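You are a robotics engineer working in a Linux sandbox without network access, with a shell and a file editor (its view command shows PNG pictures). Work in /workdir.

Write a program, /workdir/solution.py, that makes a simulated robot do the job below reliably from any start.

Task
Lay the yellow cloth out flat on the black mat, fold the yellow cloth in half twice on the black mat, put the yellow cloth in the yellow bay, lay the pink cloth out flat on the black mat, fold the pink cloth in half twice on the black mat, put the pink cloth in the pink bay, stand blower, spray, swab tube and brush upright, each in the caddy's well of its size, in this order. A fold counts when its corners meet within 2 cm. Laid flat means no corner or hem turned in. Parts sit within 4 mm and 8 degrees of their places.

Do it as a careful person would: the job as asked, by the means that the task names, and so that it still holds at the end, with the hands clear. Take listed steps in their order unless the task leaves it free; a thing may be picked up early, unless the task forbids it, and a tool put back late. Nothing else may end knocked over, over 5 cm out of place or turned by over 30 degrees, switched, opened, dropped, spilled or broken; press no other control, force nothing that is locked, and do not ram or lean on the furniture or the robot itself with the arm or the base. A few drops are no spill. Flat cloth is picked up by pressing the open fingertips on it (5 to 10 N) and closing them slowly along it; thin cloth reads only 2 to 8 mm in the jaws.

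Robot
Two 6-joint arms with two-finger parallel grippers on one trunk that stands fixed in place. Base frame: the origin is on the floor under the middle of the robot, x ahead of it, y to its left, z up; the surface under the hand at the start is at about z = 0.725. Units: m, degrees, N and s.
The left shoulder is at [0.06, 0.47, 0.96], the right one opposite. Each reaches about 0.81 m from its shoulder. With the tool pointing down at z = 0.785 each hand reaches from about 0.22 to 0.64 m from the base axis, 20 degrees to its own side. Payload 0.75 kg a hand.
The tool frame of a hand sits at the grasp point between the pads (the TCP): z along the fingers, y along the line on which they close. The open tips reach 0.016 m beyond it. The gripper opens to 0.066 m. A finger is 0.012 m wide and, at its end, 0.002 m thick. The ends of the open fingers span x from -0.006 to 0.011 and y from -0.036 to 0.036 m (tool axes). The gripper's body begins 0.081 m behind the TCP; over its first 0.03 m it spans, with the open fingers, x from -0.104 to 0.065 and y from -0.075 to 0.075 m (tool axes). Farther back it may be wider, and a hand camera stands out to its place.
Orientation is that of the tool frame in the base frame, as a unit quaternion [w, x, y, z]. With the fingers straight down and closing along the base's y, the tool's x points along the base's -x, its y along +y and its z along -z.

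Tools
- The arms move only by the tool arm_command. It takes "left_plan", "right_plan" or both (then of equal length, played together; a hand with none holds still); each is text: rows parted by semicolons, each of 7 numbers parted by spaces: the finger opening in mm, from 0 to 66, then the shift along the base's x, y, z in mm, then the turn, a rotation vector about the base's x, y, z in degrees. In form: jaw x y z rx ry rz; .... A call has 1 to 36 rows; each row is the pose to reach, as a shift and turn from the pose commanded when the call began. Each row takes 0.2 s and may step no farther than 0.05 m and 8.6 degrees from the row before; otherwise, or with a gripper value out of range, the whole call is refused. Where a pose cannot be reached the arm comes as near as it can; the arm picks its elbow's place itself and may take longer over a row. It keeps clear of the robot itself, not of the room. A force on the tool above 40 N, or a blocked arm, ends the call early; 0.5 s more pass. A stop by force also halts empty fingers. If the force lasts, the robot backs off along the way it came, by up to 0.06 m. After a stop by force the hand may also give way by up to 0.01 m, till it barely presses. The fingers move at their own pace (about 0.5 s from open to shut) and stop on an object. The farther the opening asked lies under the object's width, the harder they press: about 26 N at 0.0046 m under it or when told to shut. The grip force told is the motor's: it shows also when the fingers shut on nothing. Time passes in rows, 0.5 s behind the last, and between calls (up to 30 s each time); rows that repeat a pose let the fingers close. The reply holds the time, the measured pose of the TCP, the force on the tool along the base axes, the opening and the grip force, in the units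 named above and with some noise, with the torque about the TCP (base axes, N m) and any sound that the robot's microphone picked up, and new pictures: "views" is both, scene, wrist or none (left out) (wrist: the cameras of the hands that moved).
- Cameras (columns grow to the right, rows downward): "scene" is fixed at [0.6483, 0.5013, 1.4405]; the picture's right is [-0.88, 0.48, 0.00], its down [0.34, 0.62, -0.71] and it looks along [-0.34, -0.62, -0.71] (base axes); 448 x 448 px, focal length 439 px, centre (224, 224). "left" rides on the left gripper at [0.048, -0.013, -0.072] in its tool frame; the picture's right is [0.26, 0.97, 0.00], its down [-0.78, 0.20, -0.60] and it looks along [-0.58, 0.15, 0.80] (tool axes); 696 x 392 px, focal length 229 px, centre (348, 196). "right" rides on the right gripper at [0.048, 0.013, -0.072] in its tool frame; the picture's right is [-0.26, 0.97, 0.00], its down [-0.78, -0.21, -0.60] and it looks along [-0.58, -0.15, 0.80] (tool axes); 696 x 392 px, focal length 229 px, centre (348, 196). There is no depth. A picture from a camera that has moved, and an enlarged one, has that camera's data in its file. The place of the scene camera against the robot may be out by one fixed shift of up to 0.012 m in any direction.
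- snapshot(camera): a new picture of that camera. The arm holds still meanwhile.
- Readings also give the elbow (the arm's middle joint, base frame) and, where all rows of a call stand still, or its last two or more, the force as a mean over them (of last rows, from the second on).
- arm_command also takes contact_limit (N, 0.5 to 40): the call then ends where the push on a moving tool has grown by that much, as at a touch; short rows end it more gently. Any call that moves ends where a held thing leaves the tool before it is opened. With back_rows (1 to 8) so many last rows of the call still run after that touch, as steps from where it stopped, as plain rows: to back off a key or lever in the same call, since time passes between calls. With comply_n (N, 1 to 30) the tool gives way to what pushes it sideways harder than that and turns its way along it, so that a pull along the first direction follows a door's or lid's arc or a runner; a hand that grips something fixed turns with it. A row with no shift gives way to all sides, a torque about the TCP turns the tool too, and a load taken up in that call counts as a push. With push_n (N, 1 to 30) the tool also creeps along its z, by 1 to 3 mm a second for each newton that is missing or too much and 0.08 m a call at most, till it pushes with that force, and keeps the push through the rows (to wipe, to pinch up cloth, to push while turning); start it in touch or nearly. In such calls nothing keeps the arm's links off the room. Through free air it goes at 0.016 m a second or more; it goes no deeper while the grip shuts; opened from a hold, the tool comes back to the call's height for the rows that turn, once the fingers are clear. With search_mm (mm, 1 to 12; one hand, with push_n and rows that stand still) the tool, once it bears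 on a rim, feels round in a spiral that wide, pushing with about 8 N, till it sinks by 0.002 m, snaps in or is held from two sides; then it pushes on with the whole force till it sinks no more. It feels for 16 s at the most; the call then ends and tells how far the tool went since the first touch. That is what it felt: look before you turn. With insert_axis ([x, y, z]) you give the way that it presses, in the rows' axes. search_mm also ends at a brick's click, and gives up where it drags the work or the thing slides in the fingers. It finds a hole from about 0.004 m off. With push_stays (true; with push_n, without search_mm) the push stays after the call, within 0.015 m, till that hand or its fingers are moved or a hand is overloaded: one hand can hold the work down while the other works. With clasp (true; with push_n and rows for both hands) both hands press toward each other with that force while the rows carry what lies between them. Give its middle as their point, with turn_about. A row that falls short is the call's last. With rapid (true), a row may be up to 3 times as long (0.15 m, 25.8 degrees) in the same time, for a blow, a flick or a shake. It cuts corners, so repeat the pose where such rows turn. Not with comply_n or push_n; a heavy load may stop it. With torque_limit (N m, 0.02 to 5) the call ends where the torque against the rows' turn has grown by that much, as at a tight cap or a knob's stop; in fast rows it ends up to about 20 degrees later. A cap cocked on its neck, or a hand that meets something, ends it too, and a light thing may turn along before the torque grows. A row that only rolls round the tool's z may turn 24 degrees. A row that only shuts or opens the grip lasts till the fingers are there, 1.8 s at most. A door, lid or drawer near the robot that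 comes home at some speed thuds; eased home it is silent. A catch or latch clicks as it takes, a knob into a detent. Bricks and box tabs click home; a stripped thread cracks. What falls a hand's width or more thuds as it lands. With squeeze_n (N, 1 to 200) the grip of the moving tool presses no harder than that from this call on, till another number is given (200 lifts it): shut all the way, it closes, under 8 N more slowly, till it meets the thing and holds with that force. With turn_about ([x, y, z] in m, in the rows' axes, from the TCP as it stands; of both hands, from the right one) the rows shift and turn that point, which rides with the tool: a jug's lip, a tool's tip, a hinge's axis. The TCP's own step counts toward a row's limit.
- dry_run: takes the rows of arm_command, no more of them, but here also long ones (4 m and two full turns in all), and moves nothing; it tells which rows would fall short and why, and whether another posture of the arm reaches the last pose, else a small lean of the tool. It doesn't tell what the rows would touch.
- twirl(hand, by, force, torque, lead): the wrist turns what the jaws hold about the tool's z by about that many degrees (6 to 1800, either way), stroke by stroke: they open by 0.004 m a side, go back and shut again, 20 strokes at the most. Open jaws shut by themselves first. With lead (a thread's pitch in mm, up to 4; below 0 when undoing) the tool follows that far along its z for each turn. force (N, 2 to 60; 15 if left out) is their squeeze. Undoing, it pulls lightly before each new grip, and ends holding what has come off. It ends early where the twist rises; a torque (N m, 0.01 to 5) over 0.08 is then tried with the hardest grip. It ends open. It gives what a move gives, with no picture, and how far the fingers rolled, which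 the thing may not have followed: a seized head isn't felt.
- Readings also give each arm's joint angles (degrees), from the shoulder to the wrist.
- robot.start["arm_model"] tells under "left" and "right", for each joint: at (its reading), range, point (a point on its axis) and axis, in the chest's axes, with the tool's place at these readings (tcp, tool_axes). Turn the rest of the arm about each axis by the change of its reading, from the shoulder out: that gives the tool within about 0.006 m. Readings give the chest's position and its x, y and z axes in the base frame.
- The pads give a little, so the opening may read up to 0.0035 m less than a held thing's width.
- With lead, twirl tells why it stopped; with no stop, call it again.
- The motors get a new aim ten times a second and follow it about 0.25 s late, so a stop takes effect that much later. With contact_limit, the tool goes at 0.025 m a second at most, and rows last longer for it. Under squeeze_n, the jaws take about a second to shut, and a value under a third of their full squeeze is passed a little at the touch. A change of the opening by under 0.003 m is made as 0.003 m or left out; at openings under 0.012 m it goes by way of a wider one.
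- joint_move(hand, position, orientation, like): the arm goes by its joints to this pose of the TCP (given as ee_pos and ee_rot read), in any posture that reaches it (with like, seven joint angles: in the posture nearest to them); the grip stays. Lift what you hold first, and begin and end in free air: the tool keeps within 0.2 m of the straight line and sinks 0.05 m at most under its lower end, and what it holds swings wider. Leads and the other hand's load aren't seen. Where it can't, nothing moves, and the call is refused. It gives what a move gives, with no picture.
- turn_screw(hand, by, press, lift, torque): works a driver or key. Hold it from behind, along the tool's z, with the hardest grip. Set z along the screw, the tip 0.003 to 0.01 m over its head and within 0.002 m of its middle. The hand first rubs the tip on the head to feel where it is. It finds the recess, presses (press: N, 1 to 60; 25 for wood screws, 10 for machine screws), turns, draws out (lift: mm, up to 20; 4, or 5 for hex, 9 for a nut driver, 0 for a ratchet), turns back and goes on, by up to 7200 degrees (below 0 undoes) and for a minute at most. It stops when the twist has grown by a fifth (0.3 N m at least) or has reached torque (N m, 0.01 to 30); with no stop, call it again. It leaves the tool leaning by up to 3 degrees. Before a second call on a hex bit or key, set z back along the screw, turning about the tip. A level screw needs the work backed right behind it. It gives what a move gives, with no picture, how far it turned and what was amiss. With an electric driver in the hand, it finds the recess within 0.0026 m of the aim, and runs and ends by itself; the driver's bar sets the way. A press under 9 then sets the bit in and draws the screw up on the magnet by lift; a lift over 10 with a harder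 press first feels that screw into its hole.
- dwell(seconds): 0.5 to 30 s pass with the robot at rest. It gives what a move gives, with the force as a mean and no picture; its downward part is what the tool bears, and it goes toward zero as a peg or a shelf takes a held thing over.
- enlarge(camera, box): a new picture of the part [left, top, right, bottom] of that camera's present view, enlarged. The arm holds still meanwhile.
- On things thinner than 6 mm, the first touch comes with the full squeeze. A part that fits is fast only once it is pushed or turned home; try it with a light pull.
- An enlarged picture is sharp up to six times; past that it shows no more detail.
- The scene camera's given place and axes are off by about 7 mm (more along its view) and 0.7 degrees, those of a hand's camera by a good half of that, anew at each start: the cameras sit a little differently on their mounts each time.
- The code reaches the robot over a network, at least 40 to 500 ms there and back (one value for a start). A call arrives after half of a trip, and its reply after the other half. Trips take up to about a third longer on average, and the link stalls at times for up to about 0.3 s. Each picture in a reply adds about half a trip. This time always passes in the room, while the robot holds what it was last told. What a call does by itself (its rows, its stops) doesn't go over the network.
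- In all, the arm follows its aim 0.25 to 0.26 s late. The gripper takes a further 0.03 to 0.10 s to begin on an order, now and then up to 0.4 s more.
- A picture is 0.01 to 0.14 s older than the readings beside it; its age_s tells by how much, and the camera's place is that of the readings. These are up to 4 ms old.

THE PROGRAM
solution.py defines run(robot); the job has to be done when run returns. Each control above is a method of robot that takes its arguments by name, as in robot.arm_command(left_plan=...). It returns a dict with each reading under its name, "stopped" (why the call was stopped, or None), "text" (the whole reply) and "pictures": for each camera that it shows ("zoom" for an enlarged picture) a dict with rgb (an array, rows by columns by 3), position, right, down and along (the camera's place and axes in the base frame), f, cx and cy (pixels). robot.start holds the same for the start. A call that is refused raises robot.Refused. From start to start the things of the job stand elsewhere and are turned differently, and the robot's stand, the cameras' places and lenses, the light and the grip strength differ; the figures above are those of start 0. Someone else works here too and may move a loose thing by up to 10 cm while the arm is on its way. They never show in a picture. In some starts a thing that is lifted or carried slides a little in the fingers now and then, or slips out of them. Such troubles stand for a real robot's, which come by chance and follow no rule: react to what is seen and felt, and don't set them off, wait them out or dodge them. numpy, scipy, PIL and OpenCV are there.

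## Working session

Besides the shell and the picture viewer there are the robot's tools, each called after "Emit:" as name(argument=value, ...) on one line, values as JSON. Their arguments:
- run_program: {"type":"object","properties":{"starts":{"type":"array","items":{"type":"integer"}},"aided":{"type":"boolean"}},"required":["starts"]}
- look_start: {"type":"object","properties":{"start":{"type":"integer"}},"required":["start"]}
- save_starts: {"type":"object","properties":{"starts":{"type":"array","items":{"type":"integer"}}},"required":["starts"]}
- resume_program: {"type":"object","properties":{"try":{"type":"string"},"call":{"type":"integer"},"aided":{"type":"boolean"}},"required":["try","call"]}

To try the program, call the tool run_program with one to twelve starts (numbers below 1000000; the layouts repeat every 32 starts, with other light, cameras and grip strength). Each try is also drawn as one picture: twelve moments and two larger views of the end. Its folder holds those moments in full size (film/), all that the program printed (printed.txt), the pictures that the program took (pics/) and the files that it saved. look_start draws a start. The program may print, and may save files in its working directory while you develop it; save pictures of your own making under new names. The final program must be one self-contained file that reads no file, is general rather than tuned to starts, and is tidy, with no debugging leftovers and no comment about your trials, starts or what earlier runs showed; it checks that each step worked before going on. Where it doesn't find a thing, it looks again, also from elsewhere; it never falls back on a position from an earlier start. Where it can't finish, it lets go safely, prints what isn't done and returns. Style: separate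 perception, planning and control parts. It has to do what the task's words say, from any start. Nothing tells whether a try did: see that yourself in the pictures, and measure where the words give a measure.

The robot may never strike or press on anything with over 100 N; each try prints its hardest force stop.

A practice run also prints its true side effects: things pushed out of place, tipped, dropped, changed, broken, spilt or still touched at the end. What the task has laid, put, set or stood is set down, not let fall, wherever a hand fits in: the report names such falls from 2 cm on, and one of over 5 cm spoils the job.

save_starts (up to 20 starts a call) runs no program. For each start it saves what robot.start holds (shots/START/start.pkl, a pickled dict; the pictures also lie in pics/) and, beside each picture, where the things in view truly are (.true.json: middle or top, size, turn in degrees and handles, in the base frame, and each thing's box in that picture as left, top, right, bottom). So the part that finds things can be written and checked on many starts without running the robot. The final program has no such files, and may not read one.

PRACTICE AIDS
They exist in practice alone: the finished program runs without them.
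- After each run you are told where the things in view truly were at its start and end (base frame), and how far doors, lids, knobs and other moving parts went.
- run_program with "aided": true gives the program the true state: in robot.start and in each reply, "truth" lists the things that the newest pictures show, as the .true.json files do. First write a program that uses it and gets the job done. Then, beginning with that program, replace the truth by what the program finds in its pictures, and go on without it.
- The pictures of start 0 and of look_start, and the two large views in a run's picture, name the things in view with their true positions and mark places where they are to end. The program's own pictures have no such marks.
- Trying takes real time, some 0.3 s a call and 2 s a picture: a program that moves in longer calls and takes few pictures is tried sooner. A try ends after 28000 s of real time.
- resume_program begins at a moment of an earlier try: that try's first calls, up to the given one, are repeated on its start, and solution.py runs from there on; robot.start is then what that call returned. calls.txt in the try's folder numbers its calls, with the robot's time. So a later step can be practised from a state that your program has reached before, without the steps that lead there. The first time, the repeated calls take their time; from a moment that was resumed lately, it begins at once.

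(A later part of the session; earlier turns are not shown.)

```bash
cd /workdir; cat src/c_planning2.py
```

```text
# --------------------------------------------------------------------------------------
# Planning: taking hold of cloth
# --------------------------------------------------------------------------------------
SIDES = {"left": 1, "right": -1}


def tilted(pose, toward, degrees):
    """The pose with its fingertips kept in place and pointing more toward a direction."""
    return tip_pose(pose.tip, turn(-np.radians(degrees) * at_height(left_of(toward), 0.0)) @ pose.R)


def leaning_into_reach(arm, pose):
    """The pose with its fingertips kept in place, leaning outward as far as it takes."""
    for lean in range(0, 70, 2):
        leaning = tilted(pose, direction(radial(arm, pose.tip)), lean)
        if arm.inverse(leaning)[1] > 0.016:
            break
    return leaning


def rolled(arm, pose, toward, degrees):
    """The pose tilted by up to so many degrees, as far as the wrist stays well bent and off the trunk."""
    poses = (tilted(pose, toward, tilt) for tilt in (np.linspace(degrees, 0, 8, endpoint=False) if degrees else ()))
    return next((each for each in poses if arm.inverse(each)[0][4] > np.radians(15) and arm.off_trunk(each) > 0.001), pose)


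def can_follow(arm, poses):
    """Whether the arm reaches all the poses, one after the other without unwinding a joint."""
    angles = np.array([arm.inverse(pose)[0] for pose in poses])
    return all(arm.reaches(pose, 0.008) for pose in poses) and np.abs(np.diff(angles, axis=0)).max() < np.radians(100)


def between(start, end, count):
    """So many even steps from one list of numbers to another, without the start."""
    return list(np.linspace(np.asarray(start, float), np.asarray(end, float), count + 1)[1:])


@dataclass
class Grasp:
    """The open fingertips press on at `pose`, and the tool goes by `drift`. After the share
    `wait` of that way they shut. `rolls` tell how far the tool has tilted by then and by the end."""

    pose: Pose
    yaw: float
    opening: float
    drift: np.ndarray
    force: float
    cost: float
    wait: float = 0.0
    rolls: tuple = ()

    def closed(self, share):
        """How far the fingers have moved at a share of the way."""
        return max(0.0, (share - self.wait) / (1 - self.wait))

    def moved(self, pose, share):
        """Where a share of the way leads from a pose."""
        pose = pose.shifted(share * self.drift)
        if not self.rolls:
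            return pose
        return tilted(pose, unit(self.drift[:2]), np.interp(share, (0.75 * self.wait, self.wait, 1.0), (0.0, *self.rolls)))

    @property
    def shut(self):
        return self.moved(self.pose, 1.0)

    @property
    def fingertips(self):
        return self.pose.tip[:2] + np.outer([-1, 1], self.pose.R[:2, 1]) * self.opening / 2000


def grasps_at(arm, tip, closing, opening, tilt, drift, force, cost=0.0):
    """The ways to set both fingertips down round `tip`, closing along a direction."""
    found = []
    for yaw in heading(closing) + np.array([90, -90]):
        twist = abs(wrap(yaw - radial(arm, tip)))
        poses = ((lean, tilted(tip_pose(tip, tool_axes(yaw, lean if twist < 100 else -0.7 * lean)), closing, tilt))
                 for lean in range(0, 41, 4))
        poses = ((lean, pose) for lean, pose in poses if arm.reaches(pose) and arm.reaches(pose.shifted(drift + 0.04 * UP)))
        found += [Grasp(pose, yaw, opening, drift, force, cost + (lean / 40) ** 2 + (twist / 150) ** 2)
                  for lean, pose in itertools.islice(poses, 0, 7, 3)]
    return sorted(found, key=lambda grasp: grasp.cost)


def scoops(arm, edge, inward, opening=42.0, tilt=5.5, cost=0.0, beside=0.005, drift=0.011, force=8.5):
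    """Grasps of all the layers at an edge: the outer fingertip comes down beside it and
    pushes it up against the inner one."""
    middle = edge + at_height((opening / 2000 - beside) * inward, opening / 2000 * np.sin(np.radians(tilt)))
    return grasps_at(arm, middle, inward, opening, tilt, at_height(drift * inward, edge[2] - middle[2]), force, cost)


def steep_scoops(arm, edge, inward, beside):
    """Scoops in which the inner fingertip keeps clear of the cloth till they shut."""
    return scoops(arm, edge, inward, 42.0, 12.0, beside=beside, drift=0.003, force=6.0)


def double_scoops(arm, edge, inward):
    """Scoops of two loose layers. The inner fingertip first draws the top one back. Then the
    tool tilts, so that the outer one comes down and meets the lower one."""
    grasps = grasps_at(arm, edge + at_height(0.001 * inward, 0.003), inward, 36.0, 0.0, at_height(0.025 * inward, -0.003), 8.0)
    return [replace(grasp, wait=0.45, rolls=(6.5, 10.0)) for grasp in grasps]


def ironing_strokes(arm, middle, outward, cost=0.0):
    """Strokes that turn out an edge: one fingertip pins the cloth while the other, opening,
    runs under what is turned in and over the crease."""
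    return grasps_at(arm, at_height(middle, MAT_Z), outward, 8.0, 3.5, at_height(0.032 * outward, 0.002), 7.0, cost)


def nudges(arm, middle, shift):
    """Strokes in which both fingertips, side by side, push the top layer along."""
    return grasps_at(arm, middle, left_of(unit(shift)), 30.0, 0.0, at_height(shift, 0.0), 7.0)


def pinches(arm, middle, closing, opening=40.0, cost=0.0):
    """Grasps of the top layer alone: both fingertips press on it and raise a ridge."""
    return grasps_at(arm, middle, closing, opening, 0.0, np.zeros(3), 8.0, cost)


@dataclass
class Span:
    """Two hands that hold the ends of a line. A state of it is: x, y and z of its middle,
    its heading from right to left, its length, and the fingers' roll toward its right."""

    arms: dict
    twists: dict

    def poses(self, state):
        x, y, z, bearing, length, roll = state
        along = direction(bearing)
        for pitch in range(0, 41, 6):
            poses = {}
            for hand, side in SIDES.items():
                axes = tool_axes(bearing + self.twists[hand], pitch, heading(-side * along))
                pose = tip_pose(np.array([x, y, z]) + at_height(side * length / 2 * along, 0.0), axes)
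                poses[hand] = leaning_into_reach(self.arms[hand], rolled(self.arms[hand], pose, -left_of(along), roll))
            if hands_gap(*poses.values()) > 0.015:
                break
        return poses

    def paths(self, states):
        poses = [self.poses(state) for state in states]
        return {hand: [pair[hand] for pair in poses] for hand in HANDS}

    def can_follow(self, grasps, states):
        paths = self.paths(states)
        return (all(can_follow(self.arms[hand], [grasps[hand].shut] + paths[hand]) for hand in HANDS)
                and all(hands_gap(*pair) > 0.005 for pair in zip(*paths.values())))


def span_state(poses):
    """The state of the line between the fingertips at these poses."""
    across = (poses["left"].tip - poses["right"].tip)[:2]
    return np.array([*(poses["left"].tip + poses["right"].tip) / 2, 90 + wrap(heading(across) - 90), norm(across), 0.0])


def grasp_pairs(options):
    """Pairs of grasps that keep the hands clear of each other, the handiest first."""
    for pair in sorted(itertools.product(options["left"], options["right"]), key=lambda pair: pair[0].cost + pair[1].cost):
        if all(hands_gap(*(grasp.pose.toward(grasp.shut, share) for grasp in pair)) > 0.01 for share in (0, 1)):
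            yield dict(zip(HANDS, pair))


# --------------------------------------------------------------------------------------
# Planning: opening a crumpled cloth
# --------------------------------------------------------------------------------------
@dataclass
class Table:
    """What the cloth's plans need to know of the place of work."""

    arms: dict
    mat: Pose
    caddy: Pose
    other_cloth: np.ndarray

    def off_mat(self, place):
        """How far a place lies outside the mat; below zero, inside it."""
        return float((np.abs(self.mat.inverse().apply(at_height(place, 0.0))[:2]) - MAT_SIZE / 2).max())

    def surface(self, place):
        return at_height(place, MAT_Z if self.off_mat(place) < 0 else TABLE_Z)

    def is_clear(self, grasp):
        """Whether the fingertips keep on the table and off the caddy and the other cloth, and
        do not run into the mat's edge as they shut."""
        end = self.off_mat(grasp.shut.tip)
        return not any(tip[0] < self.on_mat(TABLE_EDGE + 0.01, 0.0)[0] or over_caddy(self.caddy, tip, 0.015)
                       or (np.linalg.norm(self.other_cloth - tip, axis=1) < 0.018).any()
                       or end < 0.004 and self.off_mat(tip) > max(-0.003, end + 0.004) for tip in grasp.fingertips)

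    def on_mat(self, x, y):
        """A place given from the mat's middle along its sides."""
        return self.mat.apply([x, y, 0.0])[:2]

    @property
    def is_crowded(self):
        """Whether the other cloth has come too near to the mat."""
        return bool((self.other_cloth[:, 1] < self.mat.p[1] + 0.21).any())

    @property
    def lane(self):
        """The y of the free lane, between both arms, in which a cloth is opened."""
        ahead = self.other_cloth[self.other_cloth[:, 1] > self.mat.p[1], 1]
        return float(np.clip(ahead.min(initial=1.0) - 0.17, self.mat.p[1] + 0.04, 0.0))


@dataclass
class Handle:
    """A place on a cloth's rim by which it may be taken."""

    point: np.ndarray
    inward: np.ndarray
    merit: float
    corner: Corner = None

    @property
    def is_square(self):
        return self.corner is not None and abs(self.corner.angle - 90) < 22 and self.corner.crookedness < 0.002


@dataclass
class History:
    """What the last moves tell of a cloth: which way it trailed, where likely corners were let
    go, whether it may lie double, where a grasp came up empty, and whether the last move was in vain."""

    trail: np.ndarray = None
    released: list = field(default_factory=list)
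    doubled: bool = False
    missed: list = field(default_factory=list)
    in_vain: bool = False


def find_handles(shape, history):
    """The corners of the silhouette, by how likely each is a corner of the cloth, and plain
    places on its outer rim between them. What hung lowest, and so trailed, is a corner."""
    handles = []
    for corner in shape.corners:
        merit = 0.7 * np.exp(-((corner.angle - 90) / 25) ** 2 - (corner.crookedness / 0.003) ** 2) + 0.1
        if history.trail is not None:
            merit += 0.8 * np.exp((corner.point @ history.trail - shape.extent(history.trail)[1]) / 0.05)
        merit += (-0.4 if history.in_vain else 0.5) * any(norm(corner.point - place) < 0.055 for place in history.released)
        square = corner.crookedness < 0.003
        handles.append(Handle(corner.point, corner.inward if square else shape.inward(corner.index), merit, corner))
    hull = cv2.convexHull((1000 * shape.rim).astype(np.float32))
    for index in range(0, len(shape.rim), 25):
        point = shape.rim[index]
        if cv2.pointPolygonTest(hull, tuple(1000 * point), True) < 5 and all(norm(point - h.point) > 0.02 for h in handles):
            handles.append(Handle(point, shape.inward(index), 0.0))
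    for handle in handles:
        handle.merit -= 0.3 * sum(norm(handle.point - place) < 0.03 for place in history.missed)
    return handles


def handle_grasps(table, hand, shape, handle, history, toward=None):
    """Grasps by a handle, best on its side toward a place. They keep away from the very tip
    of a corner, which would stay curled from the crease."""
    arm, found = table.arms[hand], []
    if history.doubled != (sum(norm(handle.point - place) < 0.03 for place in history.missed) % 3 == 2):
        for swing, cost in ((-45, 0.0), (45, 0.0), (0, 1.0), (-75, 1.0), (75, 1.0)):
            target, closing = handle.point + 0.045 * handle.inward, direction(heading(handle.inward) + swing)
            first, last = shape.section(target, closing, 0.07)
            if first < -0.023 and last > 0.023:
                found += pinches(arm, table.surface(target), closing, 42.0, cost)
        return [grasp for grasp in found if table.is_clear(grasp)]
    index = int(np.linalg.norm(shape.rim - handle.point, axis=1).argmin())
    pointed = handle.corner is not None and handle.corner.angle < 135
    for run, swing in itertools.product((-38, 38) if pointed else (-30, 0, 30), (0, -30, 30)):
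        site = (index + run) % len(shape.rim)
        aside = 0.0 if toward is None or not pointed else 1 - unit(shape.rim[site] - handle.point) @ unit(toward - handle.point)
        closing = direction(heading(shape.inward(site, 12)) + swing)
        found += scoops(arm, table.surface(shape.rim[site]), closing, cost=(swing / 60) ** 2 + 0.3 * aside)
    return [grasp for grasp in found if table.is_clear(grasp)]


def hem_direction(handle, other):
    """The direction of the straight hem that leads from a square corner toward another, or None."""
    if not handle.is_square:
        return None
    hem = max((handle.corner.ahead, handle.corner.behind), key=lambda way: way @ (other.point - handle.point))
    return hem if hem @ unit(other.point - handle.point) > 0.85 else None


@dataclass
class Spread:
    """A plan to take a cloth by two places, draw them apart and lay it out. Only for a hem is
    the `lay` known beforehand: it is drawn to just under its length, since a hard pull would
    crease it from end to end."""

    handles: dict
    grasps: dict
    span: Span
    lay: list = None


def rise(table, poses, lay=None):
    """The states from where the hands took hold up to where the cloth hangs free."""
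    now = span_state(poses)
    if lay is None:
        return between(now, [0.36, table.lane, MAT_Z + 0.3, 90.0, now[4], 0.0], 4)
    top = np.array([max(0.28, now[0] - 0.2 * (lay[0][2] - MAT_Z)), *lay[0][1:4], now[4], 0.0])
    return between(now, top, 3) + between(top, lay[0], 3)


def outward_lay(table, length):
    """Trails the cloth out away from the robot, which leaves its lowest corners handy."""
    start = np.array([max(table.on_mat(-0.165, 0)[0], 0.27), table.lane, MAT_Z + 0.28, 90.0, length, 0.0])
    return [start] + between(start, [start[0] + 0.335, table.lane, MAT_Z + 0.022, 90.0, length, 0.0], 6)


def mat_lay(table, length, ways, end):
    """Trails a hanging cloth out over the mat, square with it, as far as `end`. It is first let down
    in front of the table, whose edge combs out the lower hem; `ways` count from that edge."""
    ways = [(max(TABLE_EDGE + run, (0.185 if z > 0.17 else 0.201) - table.mat.p[0]), z) for run, z in ways] + [(end, 0.016)]
    ways = ways[:1] + [way for start, stop in zip(ways, ways[1:]) for way in between(start, stop, 2)]
    return [np.array([*table.on_mat(x, 0.02), MAT_Z + z, heading(table.mat.R[:, 1]), length, np.interp(table.mat.p[0] + x, (0.19, 0.28), (-25, 0))])
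            for x, z in ways]


def hem_grasps(table, hand, shape, handle, hem, history):
    """Scoops across a hem, as near to its end as it lies straight; after a miss, steep ones."""
    inward = left_of(hem) * np.sign(left_of(hem) @ handle.inward)
    steep = sum(norm(handle.point - place) < 0.03 for place in history.missed) % 2
    for run, beside in itertools.product((0.021, 0.028, 0.035), (0.005, -0.004)):
        inside = handle.point + run * hem + 0.02 * inward
        first, _ = shape.section(inside, inward, 0.04)
        arm, edge = table.arms[hand], table.surface(inside + first * inward)
        found = steep_scoops(arm, edge, inward, beside) if steep else scoops(arm, edge, inward, 36.0, 4.0, beside=beside)
        if first < -0.014 and any(map(table.is_clear, found)):
            return list(filter(table.is_clear, found))
    return []


def hem_spread(table, shape, handles, history):
    """A spread by the two ends of one hem, which is to end on the mat, or None."""
    hems = {hand: hem_direction(handles[hand], handles[other]) for hand, other in zip(HANDS, HANDS[::-1])}
    if history.doubled or any(hem is None for hem in hems.values()):
        return None
    options = {hand: hem_grasps(table, hand, shape, handles[hand], hem, history) for hand, hem in hems.items()}
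    for grasps in itertools.islice(grasp_pairs(options), 4):
        span = Span(table.arms, {hand: grasps[hand].yaw - heading(-side * hems[hand]) for hand, side in SIDES.items()})
        shut = {hand: grasp.shut for hand, grasp in grasps.items()}
        length = span_state(shut)[4] + CLOTH_SIDE - norm(handles["left"].point - handles["right"].point) - 0.007
        lay = mat_lay(table, length, ((-0.04, 0.29), (-0.04, 0.175), (0.06, 0.14), (0.18, 0.07)), 0.098)
        if span.can_follow(grasps, rise(table, shut, lay) + lay):
            return Spread(handles, grasps, span, lay)
    return None


def rough_spread(table, shape, handles, history):
    options = {hand: handle_grasps(table, hand, shape, handles[hand], history, handles[other].point)
               for hand, other in zip(HANDS, HANDS[::-1])}
    for grasps in itertools.islice(grasp_pairs(options), 4):
        shut = {hand: grasp.shut for hand, grasp in grasps.items()}
        _, _, _, bearing, length, _ = span_state(shut)
        span = Span(table.arms, {hand: grasp.yaw - bearing for hand, grasp in grasps.items()})
        if span.can_follow(grasps, rise(table, shut) + outward_lay(table, length)):
            return Spread(handles, grasps, span)
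    return None


def pair_merit(shape, one, other):
    """Best are two likely corners a side's length apart, with all the cloth on one side of them."""
    length = norm(one.point - other.point)
    offsets = (shape.rim - one.point) @ left_of(unit(other.point - one.point))
    beyond = min(offsets.max(), -offsets.min())
    return one.merit + other.merit - 8 * max(0.0, 0.23 - length) - 20 * max(0.0, length - 0.275) - 12 * beyond


def near_hem(shape):
    """The ends of the side toward the robot, if the cloth lies nearly open and that side is whole."""
    quad = Quad(shape)
    if shape.area < 0.7 * CLOTH_SIDE ** 2 or abs(quad.lengths[3] - CLOTH_SIDE) > 0.02:
        return []
    corners = [Corner(quad.corners[k], unit(quad.sides[k]), -unit(quad.sides[k - 1]), 0.0, 0) for k in (3, 0)]
    return [{hand: Handle(corner.point, corner.inward, 1.0, corner) for hand, corner in zip(HANDS, corners)}]


def handle_pairs(shape, history):
    """Places for both hands, the most promising first."""
    pairs = [(pair_merit(shape, *pair), sorted(pair, key=lambda handle: -handle.point[1]))
             for pair in itertools.combinations(find_handles(shape, history), 2) if norm(pair[0].point - pair[1].point) > 0.15]
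    return [dict(zip(HANDS, order)) for merit, pair in sorted(pairs, key=lambda entry: -entry[0])[:12] if merit > 0.6
            for order in [pair, pair[::-1]][:1 + (abs(unit(pair[0].point - pair[1].point)[1]) < 0.5)]]


def plan_spread(table, shape, history):
    """The most promising spread that the arms can do, by a hem if they can, or None."""
    pairs = handle_pairs(shape, history)
    for planner, handles in [*itertools.product([hem_spread], pairs[:6] + near_hem(shape)), *itertools.product([rough_spread], pairs)]:
        plan = planner(table, shape, handles, history)
        if plan:
            dbg("spread merit", [round(float(h.merit), 2) for h in handles.values()], planner.__name__)  #dbg
            return plan
    return None


@dataclass
class Drag:
    """A plan to hang a cloth from one hand and trail it out."""

    hand: str
    handle: Handle
    grasp: Grasp
    rise: list
    lay: list


def drag_ends(table, hand, aside):
    """Where the hand begins and ends its trail: across the lane or, `aside`, far to the left of it."""
    if aside:
        start, end = table.on_mat(-0.1, 0.37), table.on_mat(0.16, 0.37)
    else:
        start = np.array([max(table.on_mat(-0.11, 0)[0], 0.32), table.lane - SIDES[hand] * 0.21])
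        end = start + [0.12, SIDES[hand] * 0.39]
    return at_height(start, MAT_Z + 0.35), at_height(end, MAT_Z + 0.022)


def drag_by(table, hand, handle, grasp, aside):
    arm, (start, end) = table.arms[hand], drag_ends(table, hand, aside)
    first = radial(arm, grasp.shut.tip) + wrap(grasp.yaw - radial(arm, grasp.shut.tip))
    outward = radial(arm, (start + end) / 2)
    untwisted = wrap(first + heading(start - end) - heading(handle.inward) - outward)
    top = at_height(0.6 * grasp.shut.tip + 0.4 * start, start[2])
    for limit in (120, 80, 40):
        yaw = outward + np.clip(untwisted, -limit, limit)
        halfway = [*top, (first + yaw) / 2]
        rise, lay = ([leaning_into_reach(arm, tip_pose(way[:3], tool_axes(way[3]))) for way in ways] for ways in (
            between([*grasp.shut.tip, first], halfway, 3) + between(halfway, [*start, yaw], 3),
            between([*start, yaw], [*end, yaw], 6)))
        if can_follow(arm, [grasp.shut] + rise + lay):
            return Drag(hand, handle, grasp, rise, lay)
    return None


def plan_drag(table, shape, history, aside=False):
    """A drag by the likeliest corner that a hand can get, or None."""
    handles = sorted(find_handles(shape, history), key=lambda handle: -handle.merit - 3 * norm(handle.point - shape.centre))
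    for handle in handles:
        options = [(hand, grasp) for hand in HANDS for grasp in handle_grasps(table, hand, shape, handle, history)]
        for hand, grasp in sorted(options, key=lambda option: option[1].cost)[:5]:
            plan = drag_by(table, hand, handle, grasp, aside)
            if plan:
                return plan
    return None


# --------------------------------------------------------------------------------------
# Planning: folding and stowing
# --------------------------------------------------------------------------------------
def plan_ironing(lacks, tried):
    """The places to iron next: the worst of the surest kind that is left, well apart. A place
    is tried again only if it has got better."""
    left = [lack for lack in lacks if lack.is_curable and not any(
        norm(lack.point - old.point) < 0.04 and lack.outward @ old.outward > 0.6 and lack.depth > old.depth - 0.004 for old in tried)]
    surest, chosen = max(1, min((lack.rank for lack in left), default=0)), []
    for lack in sorted(left, key=lambda lack: (-lack.depth - 0.3 * norm(lack.point - np.mean([each.point for each in lacks], axis=0)))):
        if lack.rank <= surest and all(norm(lack.point - other.point) > 0.07 for other in chosen):
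            chosen.append(lack)
    return chosen[:5]


def ironing_stroke(table, lack):
    """A hand and its stroke that turns out an edge, or None if neither hand can."""
    options = []
    for swing in (0, -20, 20, -35, 35):
        outward = direction(heading(lack.outward) + swing)
        middle = lack.point - np.clip(lack.depth + 0.02, 0.035, 0.052) * outward
        if not over_caddy(table.caddy, middle + 0.067 * outward, 0.012):
            options += [(hand, stroke) for hand in HANDS for stroke in ironing_strokes(table.arms[hand], middle, outward, (swing / 30) ** 2)]
    return min(options, key=lambda option: option[1].cost, default=None)


def unrolling_strokes(arms, held, ways):
    """The strokes that turn out, each its way, what hands at these poses let go."""
    options = {hand: [stroke for stroke in ironing_strokes(arms[hand], held[hand].tip[:2] - 0.033 * way, way)
                      if stroke.pose.R[:, 0] @ held[hand].R[:, 0] > 0] for hand, way in ways.items()}
    if len(options) == 2:
        return next(grasp_pairs(options), {})
    return {hand: found[0] for hand, found in options.items() if found}


def plan_first_fold(table, sheet, bay):
    """A spread by the middles of the side hems, which lays the cloth down doubled, in line with
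    the bay; or None. What the sides fall short is mostly curled up at the far hem."""
    handles, options = {}, {}
    for hand, side in (("left", 2), ("right", 0)):
        middle = sheet.middle_of(side) + 0.25 * (CLOTH_SIDE - sheet.lengths[side]) * sheet.inward(3)
        handles[hand] = Handle(middle, sheet.inward(side), 1.0)
        options[hand] = pinches(table.arms[hand], at_height(middle + 0.021 * sheet.inward(side), MAT_Z), unit(sheet.sides[side]))
    end = min(table.mat.inverse().apply(at_height(bay, 0.0))[0] + 0.045, 0.07)
    for grasps in itertools.islice(grasp_pairs(options), 4):
        shut = {hand: grasp.shut for hand, grasp in grasps.items()}
        _, _, _, bearing, length, _ = span_state(shut)
        span = Span(table.arms, {hand: grasp.yaw - bearing for hand, grasp in grasps.items()})
        lay = mat_lay(table, length + 0.004, ((-0.03, 0.16), (-0.03, 0.078), (0.035, 0.06), (0.09, 0.035)), end)
        if span.can_follow(grasps, rise(table, shut, lay) + lay):
            return Spread(handles, grasps, span, lay)
    return None


def held_pose(arm, place, z, yaw, toward, tilt):
    return leaning_into_reach(arm, rolled(arm, tip_pose(at_height(place, z), tool_axes(yaw)), toward, tilt))


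def second_fold_path(arm, grasp, end):
    """The arc that turns the held edge over."""
    start = grasp.shut.tip[:2]
    return [held_pose(arm, start + share * (end - start), MAT_Z + z, grasp.yaw, unit(end - start), tilt) for share, z, tilt in (
        (0.08, 0.035, 7), (0.25, 0.07, 4), (0.5, 0.1, 0), (0.75, 0.08, 0), (0.95, 0.045, 0), (1.0, 0.018, 0))]


def stowing_paths(arm, grasp, start, bay, caddy):
    """The way of the held fold: over to the bay's line, over the wall and down at the bay's far
    side, the hand turning with the way; and the sweep that lays the fold down. The way goes a
    little beyond that line, since the cloth trails inside the bend."""
    back = caddy.R[:2, 1]
    bay = bay - 0.08 * ((start - bay) @ left_of(back)) * left_of(back)
    wall, end = bay + 0.09 * back, bay - 0.051 * back
    run, aside = (start - wall) @ back, (start - wall) - (start - wall) @ back * back
    shares = np.linspace(1, 0, 7)[1:]
    places = [wall + share * run * back + aside * np.sin(share * np.pi / 2) ** 3 for share in shares] + [bay + 0.03 * back, end + 0.008 * back, end]
    heights = [*np.interp(shares, (0, 0.3, 1), (0.052, 0.045, 0.012)), 0.05, 0.044, 0.022]
    trailing = [unit(before - place) for before, place in zip([start] + places, places)]
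    twist = wrap(grasp.yaw - heading(grasp.drift))
    way = [held_pose(arm, place, MAT_Z + z, heading(unit(trail + back)) + twist, back, 12) for place, z, trail in zip(places, heights, trailing)]
    return way, [held_pose(arm, end - run * back, MAT_Z + z, heading(back) + twist, back, tilt)
                 for run, z, tilt in ((0.012, 0.027, 8), (0.028, 0.039, 4), (0.028, 0.09, 0))]


def evening_nudges(arm, face, z, across):
    """Strokes that bring the top layer of a cloth that is folded twice out to its full width, if it lacks some."""
    shortfall = shortfall_of(face)
    if not 0.0045 < shortfall < 0.026:
        return []
    middle = face.mean(axis=0) + 0.012 * across + 0.02 * left_of(across)
    return nudges(arm, at_height(middle, z), min(shortfall + 0.003, 0.02) * across)


def plan_fetch(table, heap):
    """A drag that lifts a cloth out of its bay by a place on top, or None."""
    grasps = pinches(table.arms["right"], at_height(heap, BAY_Z + 0.004), direction(0))
    return next(filter(None, (drag_by(table, "right", Handle(heap, direction(-90), 0.0), grasp, False) for grasp in grasps)), None)
```

```bash
cd /workdir; cat src/b_perception2.py
```

```text
# --------------------------------------------------------------------------------------
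# Perception: the cloths
# --------------------------------------------------------------------------------------
@dataclass
class Corner:
    """A convex point of a silhouette, with the directions in which its two edges leave it."""

    point: np.ndarray
    ahead: np.ndarray
    behind: np.ndarray
    crookedness: float
    index: int

    @property
    def inward(self):
        return unit(self.ahead + self.behind)

    @property
    def angle(self):
        return float(np.degrees(np.arccos(np.clip(self.ahead @ self.behind, -1, 1))))


def fit_line(points):
    """Middle, direction (from the first point to the last) and scatter of points on a line."""
    middle = points.mean(axis=0)
    _, spread, axes = np.linalg.svd(points - middle, full_matrices=False)
    return middle, axes[0] * np.sign(axes[0] @ (points[-1] - points[0])), spread[1] / np.sqrt(len(points))


def crossing(a, along_a, b, along_b):
    return a + along_a * np.linalg.lstsq(np.stack([along_a, -along_b], axis=1), b - a, rcond=None)[0][0]


def shadow_lines(light, mask):
    """How much darker than its surroundings each cell of the mask is: layers' edges and creases."""
    fine, coarse = (ndimage.gaussian_filter(np.log(light + 5) * mask, blur) / np.maximum(ndimage.gaussian_filter(1.0 * mask, blur), 0.001)
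                    for blur in (1, 4))
    return (coarse - fine) * mask


class Silhouette:
    """The shape of a cloth seen from above. Its rim runs anticlockwise, a point each mm."""

    def __init__(self, view, grid, mask):
        self.view, self.grid, self.mask = view, grid, mask
        light, known = grid.sample(view, view.rgb.max(axis=2).astype(np.float32), CLOTH_Z)
        self.shadows = shadow_lines(light, ndimage.binary_erosion(mask, iterations=3))
        cells = max(cv2.findContours(mask.astype(np.uint8), cv2.RETR_EXTERNAL, cv2.CHAIN_APPROX_NONE)[0], key=len)[:, 0, ::-1]
        unknown = cv2.dilate(np.pad(~known, 1, constant_values=True).astype(np.uint8), np.ones((7, 7), np.uint8))[1:-1, 1:-1]
        self.hidden = float(unknown[cells[:, 0], cells[:, 1]].sum() * grid.step)
        rim = ndimage.gaussian_filter1d(grid.places(cells), 1.5, axis=0, mode="wrap")
        if np.sum(rim[:, 0] * np.roll(rim[:, 1], -1) - rim[:, 1] * np.roll(rim[:, 0], -1)) < 0:
            rim = rim[::-1]
        run = np.concatenate([[0], np.cumsum(np.linalg.norm(np.diff(rim, axis=0), axis=1))])
        self.rim = np.stack([np.interp(np.arange(0, run[-1], 0.001), run, rim[:, k]) for k in (0, 1)], axis=1)
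        self.area = float(mask.sum() * grid.step ** 2)
        self.centre = grid.places(np.argwhere(mask).mean(axis=0))
        self.corners = self.find_corners()

    def stretch(self, first, last):
        """The rim's points from one index to another, in that order."""
        return self.rim[np.arange(first, last, 1 if last > first else -1) % len(self.rim)]

    def find_corners(self, arm=22):
        ahead, behind = np.roll(self.rim, -arm, axis=0) - self.rim, self.rim - np.roll(self.rim, arm, axis=0)
        bend = np.arctan2(behind[:, 0] * ahead[:, 1] - behind[:, 1] * ahead[:, 0], (behind * ahead).sum(axis=1))
        peaks = (bend == ndimage.maximum_filter1d(bend, 2 * arm + 1, mode="wrap")) & (bend > np.radians(24))
        corners = []
        for index in np.flatnonzero(peaks):
            (a, ahead, off_a), (b, behind, off_b) = (fit_line(self.stretch(index + 5 * way, index + 40 * way)) for way in (1, -1))
            point = crossing(a, ahead, b, behind)
            blunt = norm(point - self.rim[index])
            corners.append(Corner(point if blunt < 0.005 else self.rim[index], ahead, behind,
                                  max(off_a, off_b, 0.2 * blunt), int(index)))
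        return corners

    def inward(self, index, arm=25):
        """The direction into the cloth at a point of the rim."""
        return left_of(unit(self.rim[(index + arm) % len(self.rim)] - self.rim[index - arm]))

    def covers(self, places):
        cells = np.moveaxis(self.grid.cells(places), -1, 0)
        return ndimage.map_coordinates(self.mask.astype(np.uint8), cells.reshape(2, -1), order=0).reshape(cells.shape[1:]) > 0

    def shadow_near(self, place, reach):
        """The strength of the shadow lines within reach of a place."""
        return float(np.percentile(self.shadows[np.linalg.norm(self.grid.points(0.0)[..., :2] - place, axis=2) < reach], 98))

    def section(self, place, along, reach):
        """From where to where the cloth lies on a line through `place`, within `reach` of it."""
        steps = np.arange(-reach, reach, 0.001)
        runs, count = ndimage.label(self.covers(place + steps[:, None] * along))
        if not count:
            return 0.0, 0.0
        run = steps[runs == runs[np.where(runs > 0, np.abs(steps), np.inf).argmin()]]
        return float(run[0]), float(run[-1])

    def extent(self, along):
        return float((self.rim @ along).min()), float((self.rim @ along).max())


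def over_caddy(caddy, places, margin):
    """Whether places lie within a margin round the caddy, whose frame is given."""
    local = (np.asarray(places)[..., :2] - caddy.p[:2]) @ caddy.R[:2, :2]
    return np.all((local > CADDY_BOX[0] - margin) & (local < CADDY_BOX[1] + margin), axis=-1)


def largest_patch(mask):
    mask = ndimage.binary_fill_holes(cv2.morphologyEx(mask.astype(np.uint8), cv2.MORPH_OPEN, np.ones((3, 3), np.uint8)))
    patches, count = ndimage.label(mask)
    return patches == 1 + np.bincount(patches.ravel(), minlength=2)[1:].argmax()


def cloth_silhouette(view, colour, grid, barred=False):
    """The largest patch of the colour outside the barred cells, or None."""
    strength, known = grid.sample(view, colour_strength(view.rgb, colour), CLOTH_Z)
    allowed = known & ~np.asarray(barred)
    core = largest_patch((strength > 0.12) & allowed)
    if core.sum() * grid.step ** 2 < 0.003:
        return None
    distance = ndimage.distance_transform_edt(~core) * grid.step
    around = np.median(np.clip(strength[(distance > 0.005) & (distance < 0.015)], -0.12, 0.05))
    mask = (strength > (np.median(strength[core]) + around) / 2) & allowed & (distance < 0.02)
    return Silhouette(view, grid, largest_patch(mask))


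class Quad:
    """The four straight sides that fit a silhouette best. The corners run near right, far
    right, far left, near left; side k leads from corner k to the next."""

    def __init__(self, shape):
        self.shape = shape
        box = cv2.boxPoints(cv2.minAreaRect((1000 * shape.rim).astype(np.float32))).astype(float) / 1000
        box = box[np.argsort([wrap(heading(corner - box.mean(axis=0))) for corner in box])]
        sides = [self.fit_side(start, end) for start, end in zip(box, np.roll(box, -1, axis=0))]
        self.corners = np.array([crossing(*sides[k - 1], *sides[k]) for k in range(4)])
        self.centre = self.corners.mean(axis=0)
        self.sides = np.roll(self.corners, -1, axis=0) - self.corners
        self.lengths = side_lengths(self.corners)
        depth = np.min([(shape.rim - corner) @ left_of(unit(side)) for corner, side in zip(self.corners, self.sides)], axis=0)
        from_corners = np.linalg.norm(shape.rim - self.corners[:, None], axis=2)
        self.dent, self.bulge = float(depth[from_corners.min(axis=0) > 0.03].max(initial=0.0)), float(-depth.min())
        self.blunts = from_corners.min(axis=1)
        self.blunt = float(self.blunts.max())
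        self.skew = abs(norm(self.corners[2] - self.corners[0]) - norm(self.corners[3] - self.corners[1]))

    def fit_side(self, start, end):
        along = unit(end - start)
        run, depth = (self.shape.rim - start) @ along, (self.shape.rim - start) @ left_of(along)
        near = (run > 0.015) & (run < norm(end - start) - 0.015) & (depth < 0.035)
        if near.sum() < 10:
            return start, along
        line = np.array([0.0, np.median(depth[near])])
        for _ in range(8):
            line = np.polyfit(run[near], depth[near], 1, w=1 / np.hypot(0.002, depth[near] - np.polyval(line, run[near])))
        return start + line[1] * left_of(along), unit(along + line[0] * left_of(along))

    def middle_of(self, side):
        return self.corners[side] + self.sides[side] / 2

    def rim_at(self, side, onward=0.0):
        """The point of the true rim by the middle of a side, or so far on from it."""
        inside = self.middle_of(side) + onward * unit(self.sides[side]) + 0.02 * self.inward(side)
        return inside + self.shape.section(inside, self.inward(side), 0.04)[0] * self.inward(side)

    def inward(self, side):
        return left_of(unit(self.sides[side]))

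    def margin_on(self, frame, size):
        """How far the cloth keeps inside a rectangle of that size round a frame."""
        return float((size / 2 - np.abs((self.shape.rim - frame.p[:2]) @ frame.R[:2, :2])).min())


def best_seam(worth):
    """The smooth path down the rows that gathers the most: its column in each row, and its mean."""
    sums, bends = [worth[0]], np.arange(-3, 4)
    def ways(row):
        return np.lib.stride_tricks.sliding_window_view(np.pad(row, 3, constant_values=-np.inf), 7) - 0.001 * bends ** 2
    for row in worth[1:]:
        sums.append(ways(sums[-1]).max(axis=1) + row)
    path = [int(sums[-1].argmax())]
    for row in sums[-2::-1]:
        path.append(path[-1] + bends[ways(row)[path[-1]].argmax()])
    return np.array(path[::-1]), sums[-1].max() / len(worth)


def innermost_edge(view, centre, outward, runs, depths, z):
    """The edge of the top layer on one side of a folded cloth: the innermost line, within these
    runs along that side and depths from the centre, where the picture turns sharply darker.
    Gives a point of it and its direction, or None."""
    runs, depths = np.arange(*runs, 0.0005), np.arange(*depths, 0.0005)
    places = centre + depths[:, None] * outward + runs[:, None, None] * left_of(outward)
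    pixels = view.project(np.insert(places, 2, z, axis=2).reshape(-1, 3))[0].reshape(places.shape).astype(np.float32)
    light = cv2.GaussianBlur(view.rgb.astype(np.float32).sum(axis=2), (0, 0), 0.6)
    plan = np.log(cv2.remap(light, pixels, None, cv2.INTER_LINEAR, borderMode=cv2.BORDER_REPLICATE) + 10)
    fine, coarse = (ndimage.gaussian_filter(plan, (4, blur), order=(0, 1))[4::8] for blur in (1.5, 5))
    drops = np.clip(3.76 * (coarse - fine), -0.06, 0.06)
    least, edge = max(0.016, 3.6 * np.median(np.abs(drops[:, :40]))), None
    while True:
        path, strength = best_seam(drops)
        if strength < least:
            return edge
        edge = fit_line(places[4::8][np.arange(len(path)), path])[:2]
        drops[np.arange(len(depths)) > path[:, None] - 4] = -0.06


def top_face(view, centre, axes, z):
    """The corners of the top layer of a cloth that is folded twice, in the order of a Quad's, or None."""
    edges = [innermost_edge(view, centre, way * axes[axis], (-0.045, 0.045), (0.02, 0.087), z)
             for axis, way in ((1, -1), (0, 1), (1, 1), (0, -1))]
    return np.array([crossing(*edges[k - 1], *edges[k]) for k in range(4)]) if all(edges) else None


def side_lengths(corners):
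    return np.linalg.norm(np.roll(corners, -1, axis=0) - corners, axis=1)


def shortfall_of(face):
    """How much the top face of a cloth that is folded twice lacks of its width, by the open corner."""
    return float(CLOTH_SIDE / 2 - side_lengths(face) @ [0.0, 0.25, 0.0, 0.75])


def is_whole(face, leeway):
    """Whether that face is a full quarter of the cloth."""
    return abs(shortfall_of(face)) < 0.009 + leeway and bool(np.all(np.abs(side_lengths(face)[::2] - CLOTH_SIDE / 2) < 0.013 + leeway))


class Strip(Quad):
    """A cloth that lies folded once on the mat, its hems toward the robot."""

    def is_neat(self, leeway):
        """Whether its corners are together."""
        return (np.all(np.abs(self.lengths - CLOTH_SIDE * np.array([0.5, 1, 0.5, 1]) - [0, 0.002, 0, 0.002]) < np.array([0.011, 0.013, 0.011, 0.013]) + leeway)
                and self.blunt < 0.013 + leeway and max(self.dent, self.bulge) < 0.011 + leeway)


class Packet(Quad):
    """A cloth that lies folded twice on the mat, its four corners at the near left."""

    def __init__(self, shape):
        super().__init__(shape)
        self.face = top_face(shape.view, self.centre, [self.inward(3), self.inward(0)], MAT_Z + 0.005)

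    def is_compact(self, leeway):
        """Whether no layer sticks out."""
        return self.face is not None and self.lengths.max() < 0.141 + leeway

    def is_neat(self, leeway):
        """Whether, besides, the top layer is of full size and reaches to the open corner."""
        return self.is_compact(leeway) and is_whole(self.face, leeway) and norm(self.corners[3] - self.face[3]) < 0.018 + leeway


def shows_colour(view, colour, places, z):
    """The share of these places at which the view shows the colour."""
    pixels = view.project(np.insert(places, 2, z, axis=1))[0]
    return float(np.mean(ndimage.map_coordinates(colour_strength(view.rgb, colour), pixels.T[::-1], order=1) > 0.12))


def stowed_face(view, colour, bay, caddy):
    """The top face of a folded cloth that fills its bay and lies nowhere on the walls, or None."""
    axes = caddy.R[:2, :2].T
    square = np.array([(x, y) for x, y in itertools.product(np.linspace(-1, 1, 21), repeat=2) if max(abs(x), abs(y)) == 1]) @ axes
    if shows_colour(view, colour, bay + 0.035 * square, BAY_Z) < 0.9 or shows_colour(view, colour, bay + 0.09 * square, CADDY_TOP) > 0.03:
        return None
    return top_face(view, bay, axes, BAY_Z + 0.0065)


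def heap_in_bay(view, colour, bay):
    """The place in a bay that lies deepest inside the colour, or None if only its frame shows."""
    grid = Grid(bay - 0.066, bay + 0.066, 0.001)
    strength, known = grid.sample(view, colour_strength(view.rgb, colour), BAY_Z + 0.005)
    depth = ndimage.distance_transform_edt(np.pad((strength > 0.12) & known, 1))[1:-1, 1:-1] * grid.step
    return grid.places(np.unravel_index(depth.argmax(), depth.shape)) if depth.max() > 0.02 else None


@dataclass
class Lack:
    """A place on the rim of an open cloth where so much of it seems turned in. The lower the
    rank, the surer it is that this side, and not the opposite one, is at fault."""

    point: np.ndarray
    outward: np.ndarray
    depth: float
    rank: int = 0
    shadow: float = 0.0

    @property
    def is_curable(self):
        """Whether a stroke may turn it out: it shows on top, or is too small to be a tuck underneath."""
        return self.depth > 0.009 and (self.shadow > 0.05 or self.depth < (0.02 if self.rank else 0.036))


def find_lacks(sheet):
    """Where a nearly open cloth falls short of its full square: blunt corners, and both ends
    of each line across it that is too short."""
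    shape, lacks = sheet.shape, []
    for corner, blunt in zip(sheet.corners, sheet.blunts):
        index = int(np.linalg.norm(shape.rim - corner, axis=1).argmin())
        outward = -shape.inward(index, 8)
        lacks.append(Lack(shape.rim[index], outward, 1.5 * blunt, 0, shape.shadow_near(shape.rim[index] - 0.015 * outward, 0.025)))
    for side in range(4):
        inward, opposite = sheet.inward(side), (side + 2) % 4
        runs, depths = ((shape.rim - sheet.corners[side]) @ way for way in (unit(sheet.sides[side]), inward))
        for run in np.linspace(0.017, sheet.lengths[side] - 0.017, 9):
            line = np.flatnonzero(np.abs(runs - run) < 0.004)
            if len(line):
                first, last = line[depths[line].argmin()], line[depths[line].argmax()]
                dent_opposite = max(0.0, (shape.rim[last] - sheet.corners[opposite]) @ sheet.inward(opposite))
                depth = CLOTH_SIDE - (depths[last] - depths[first]) - dent_opposite
                here, there = (shape.shadow_near(shape.rim[end] + way * inward, 0.025) for end, way in ((first, 0.015), (last, -0.015)))
                lacks.append(Lack(shape.rim[first], -inward, depth, 0 if depths[first] > 0.005 else 1 if here > there else 2, here))
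    return lacks


def worst_lack(sheet):
    return max(lack.depth for lack in find_lacks(sheet))
```

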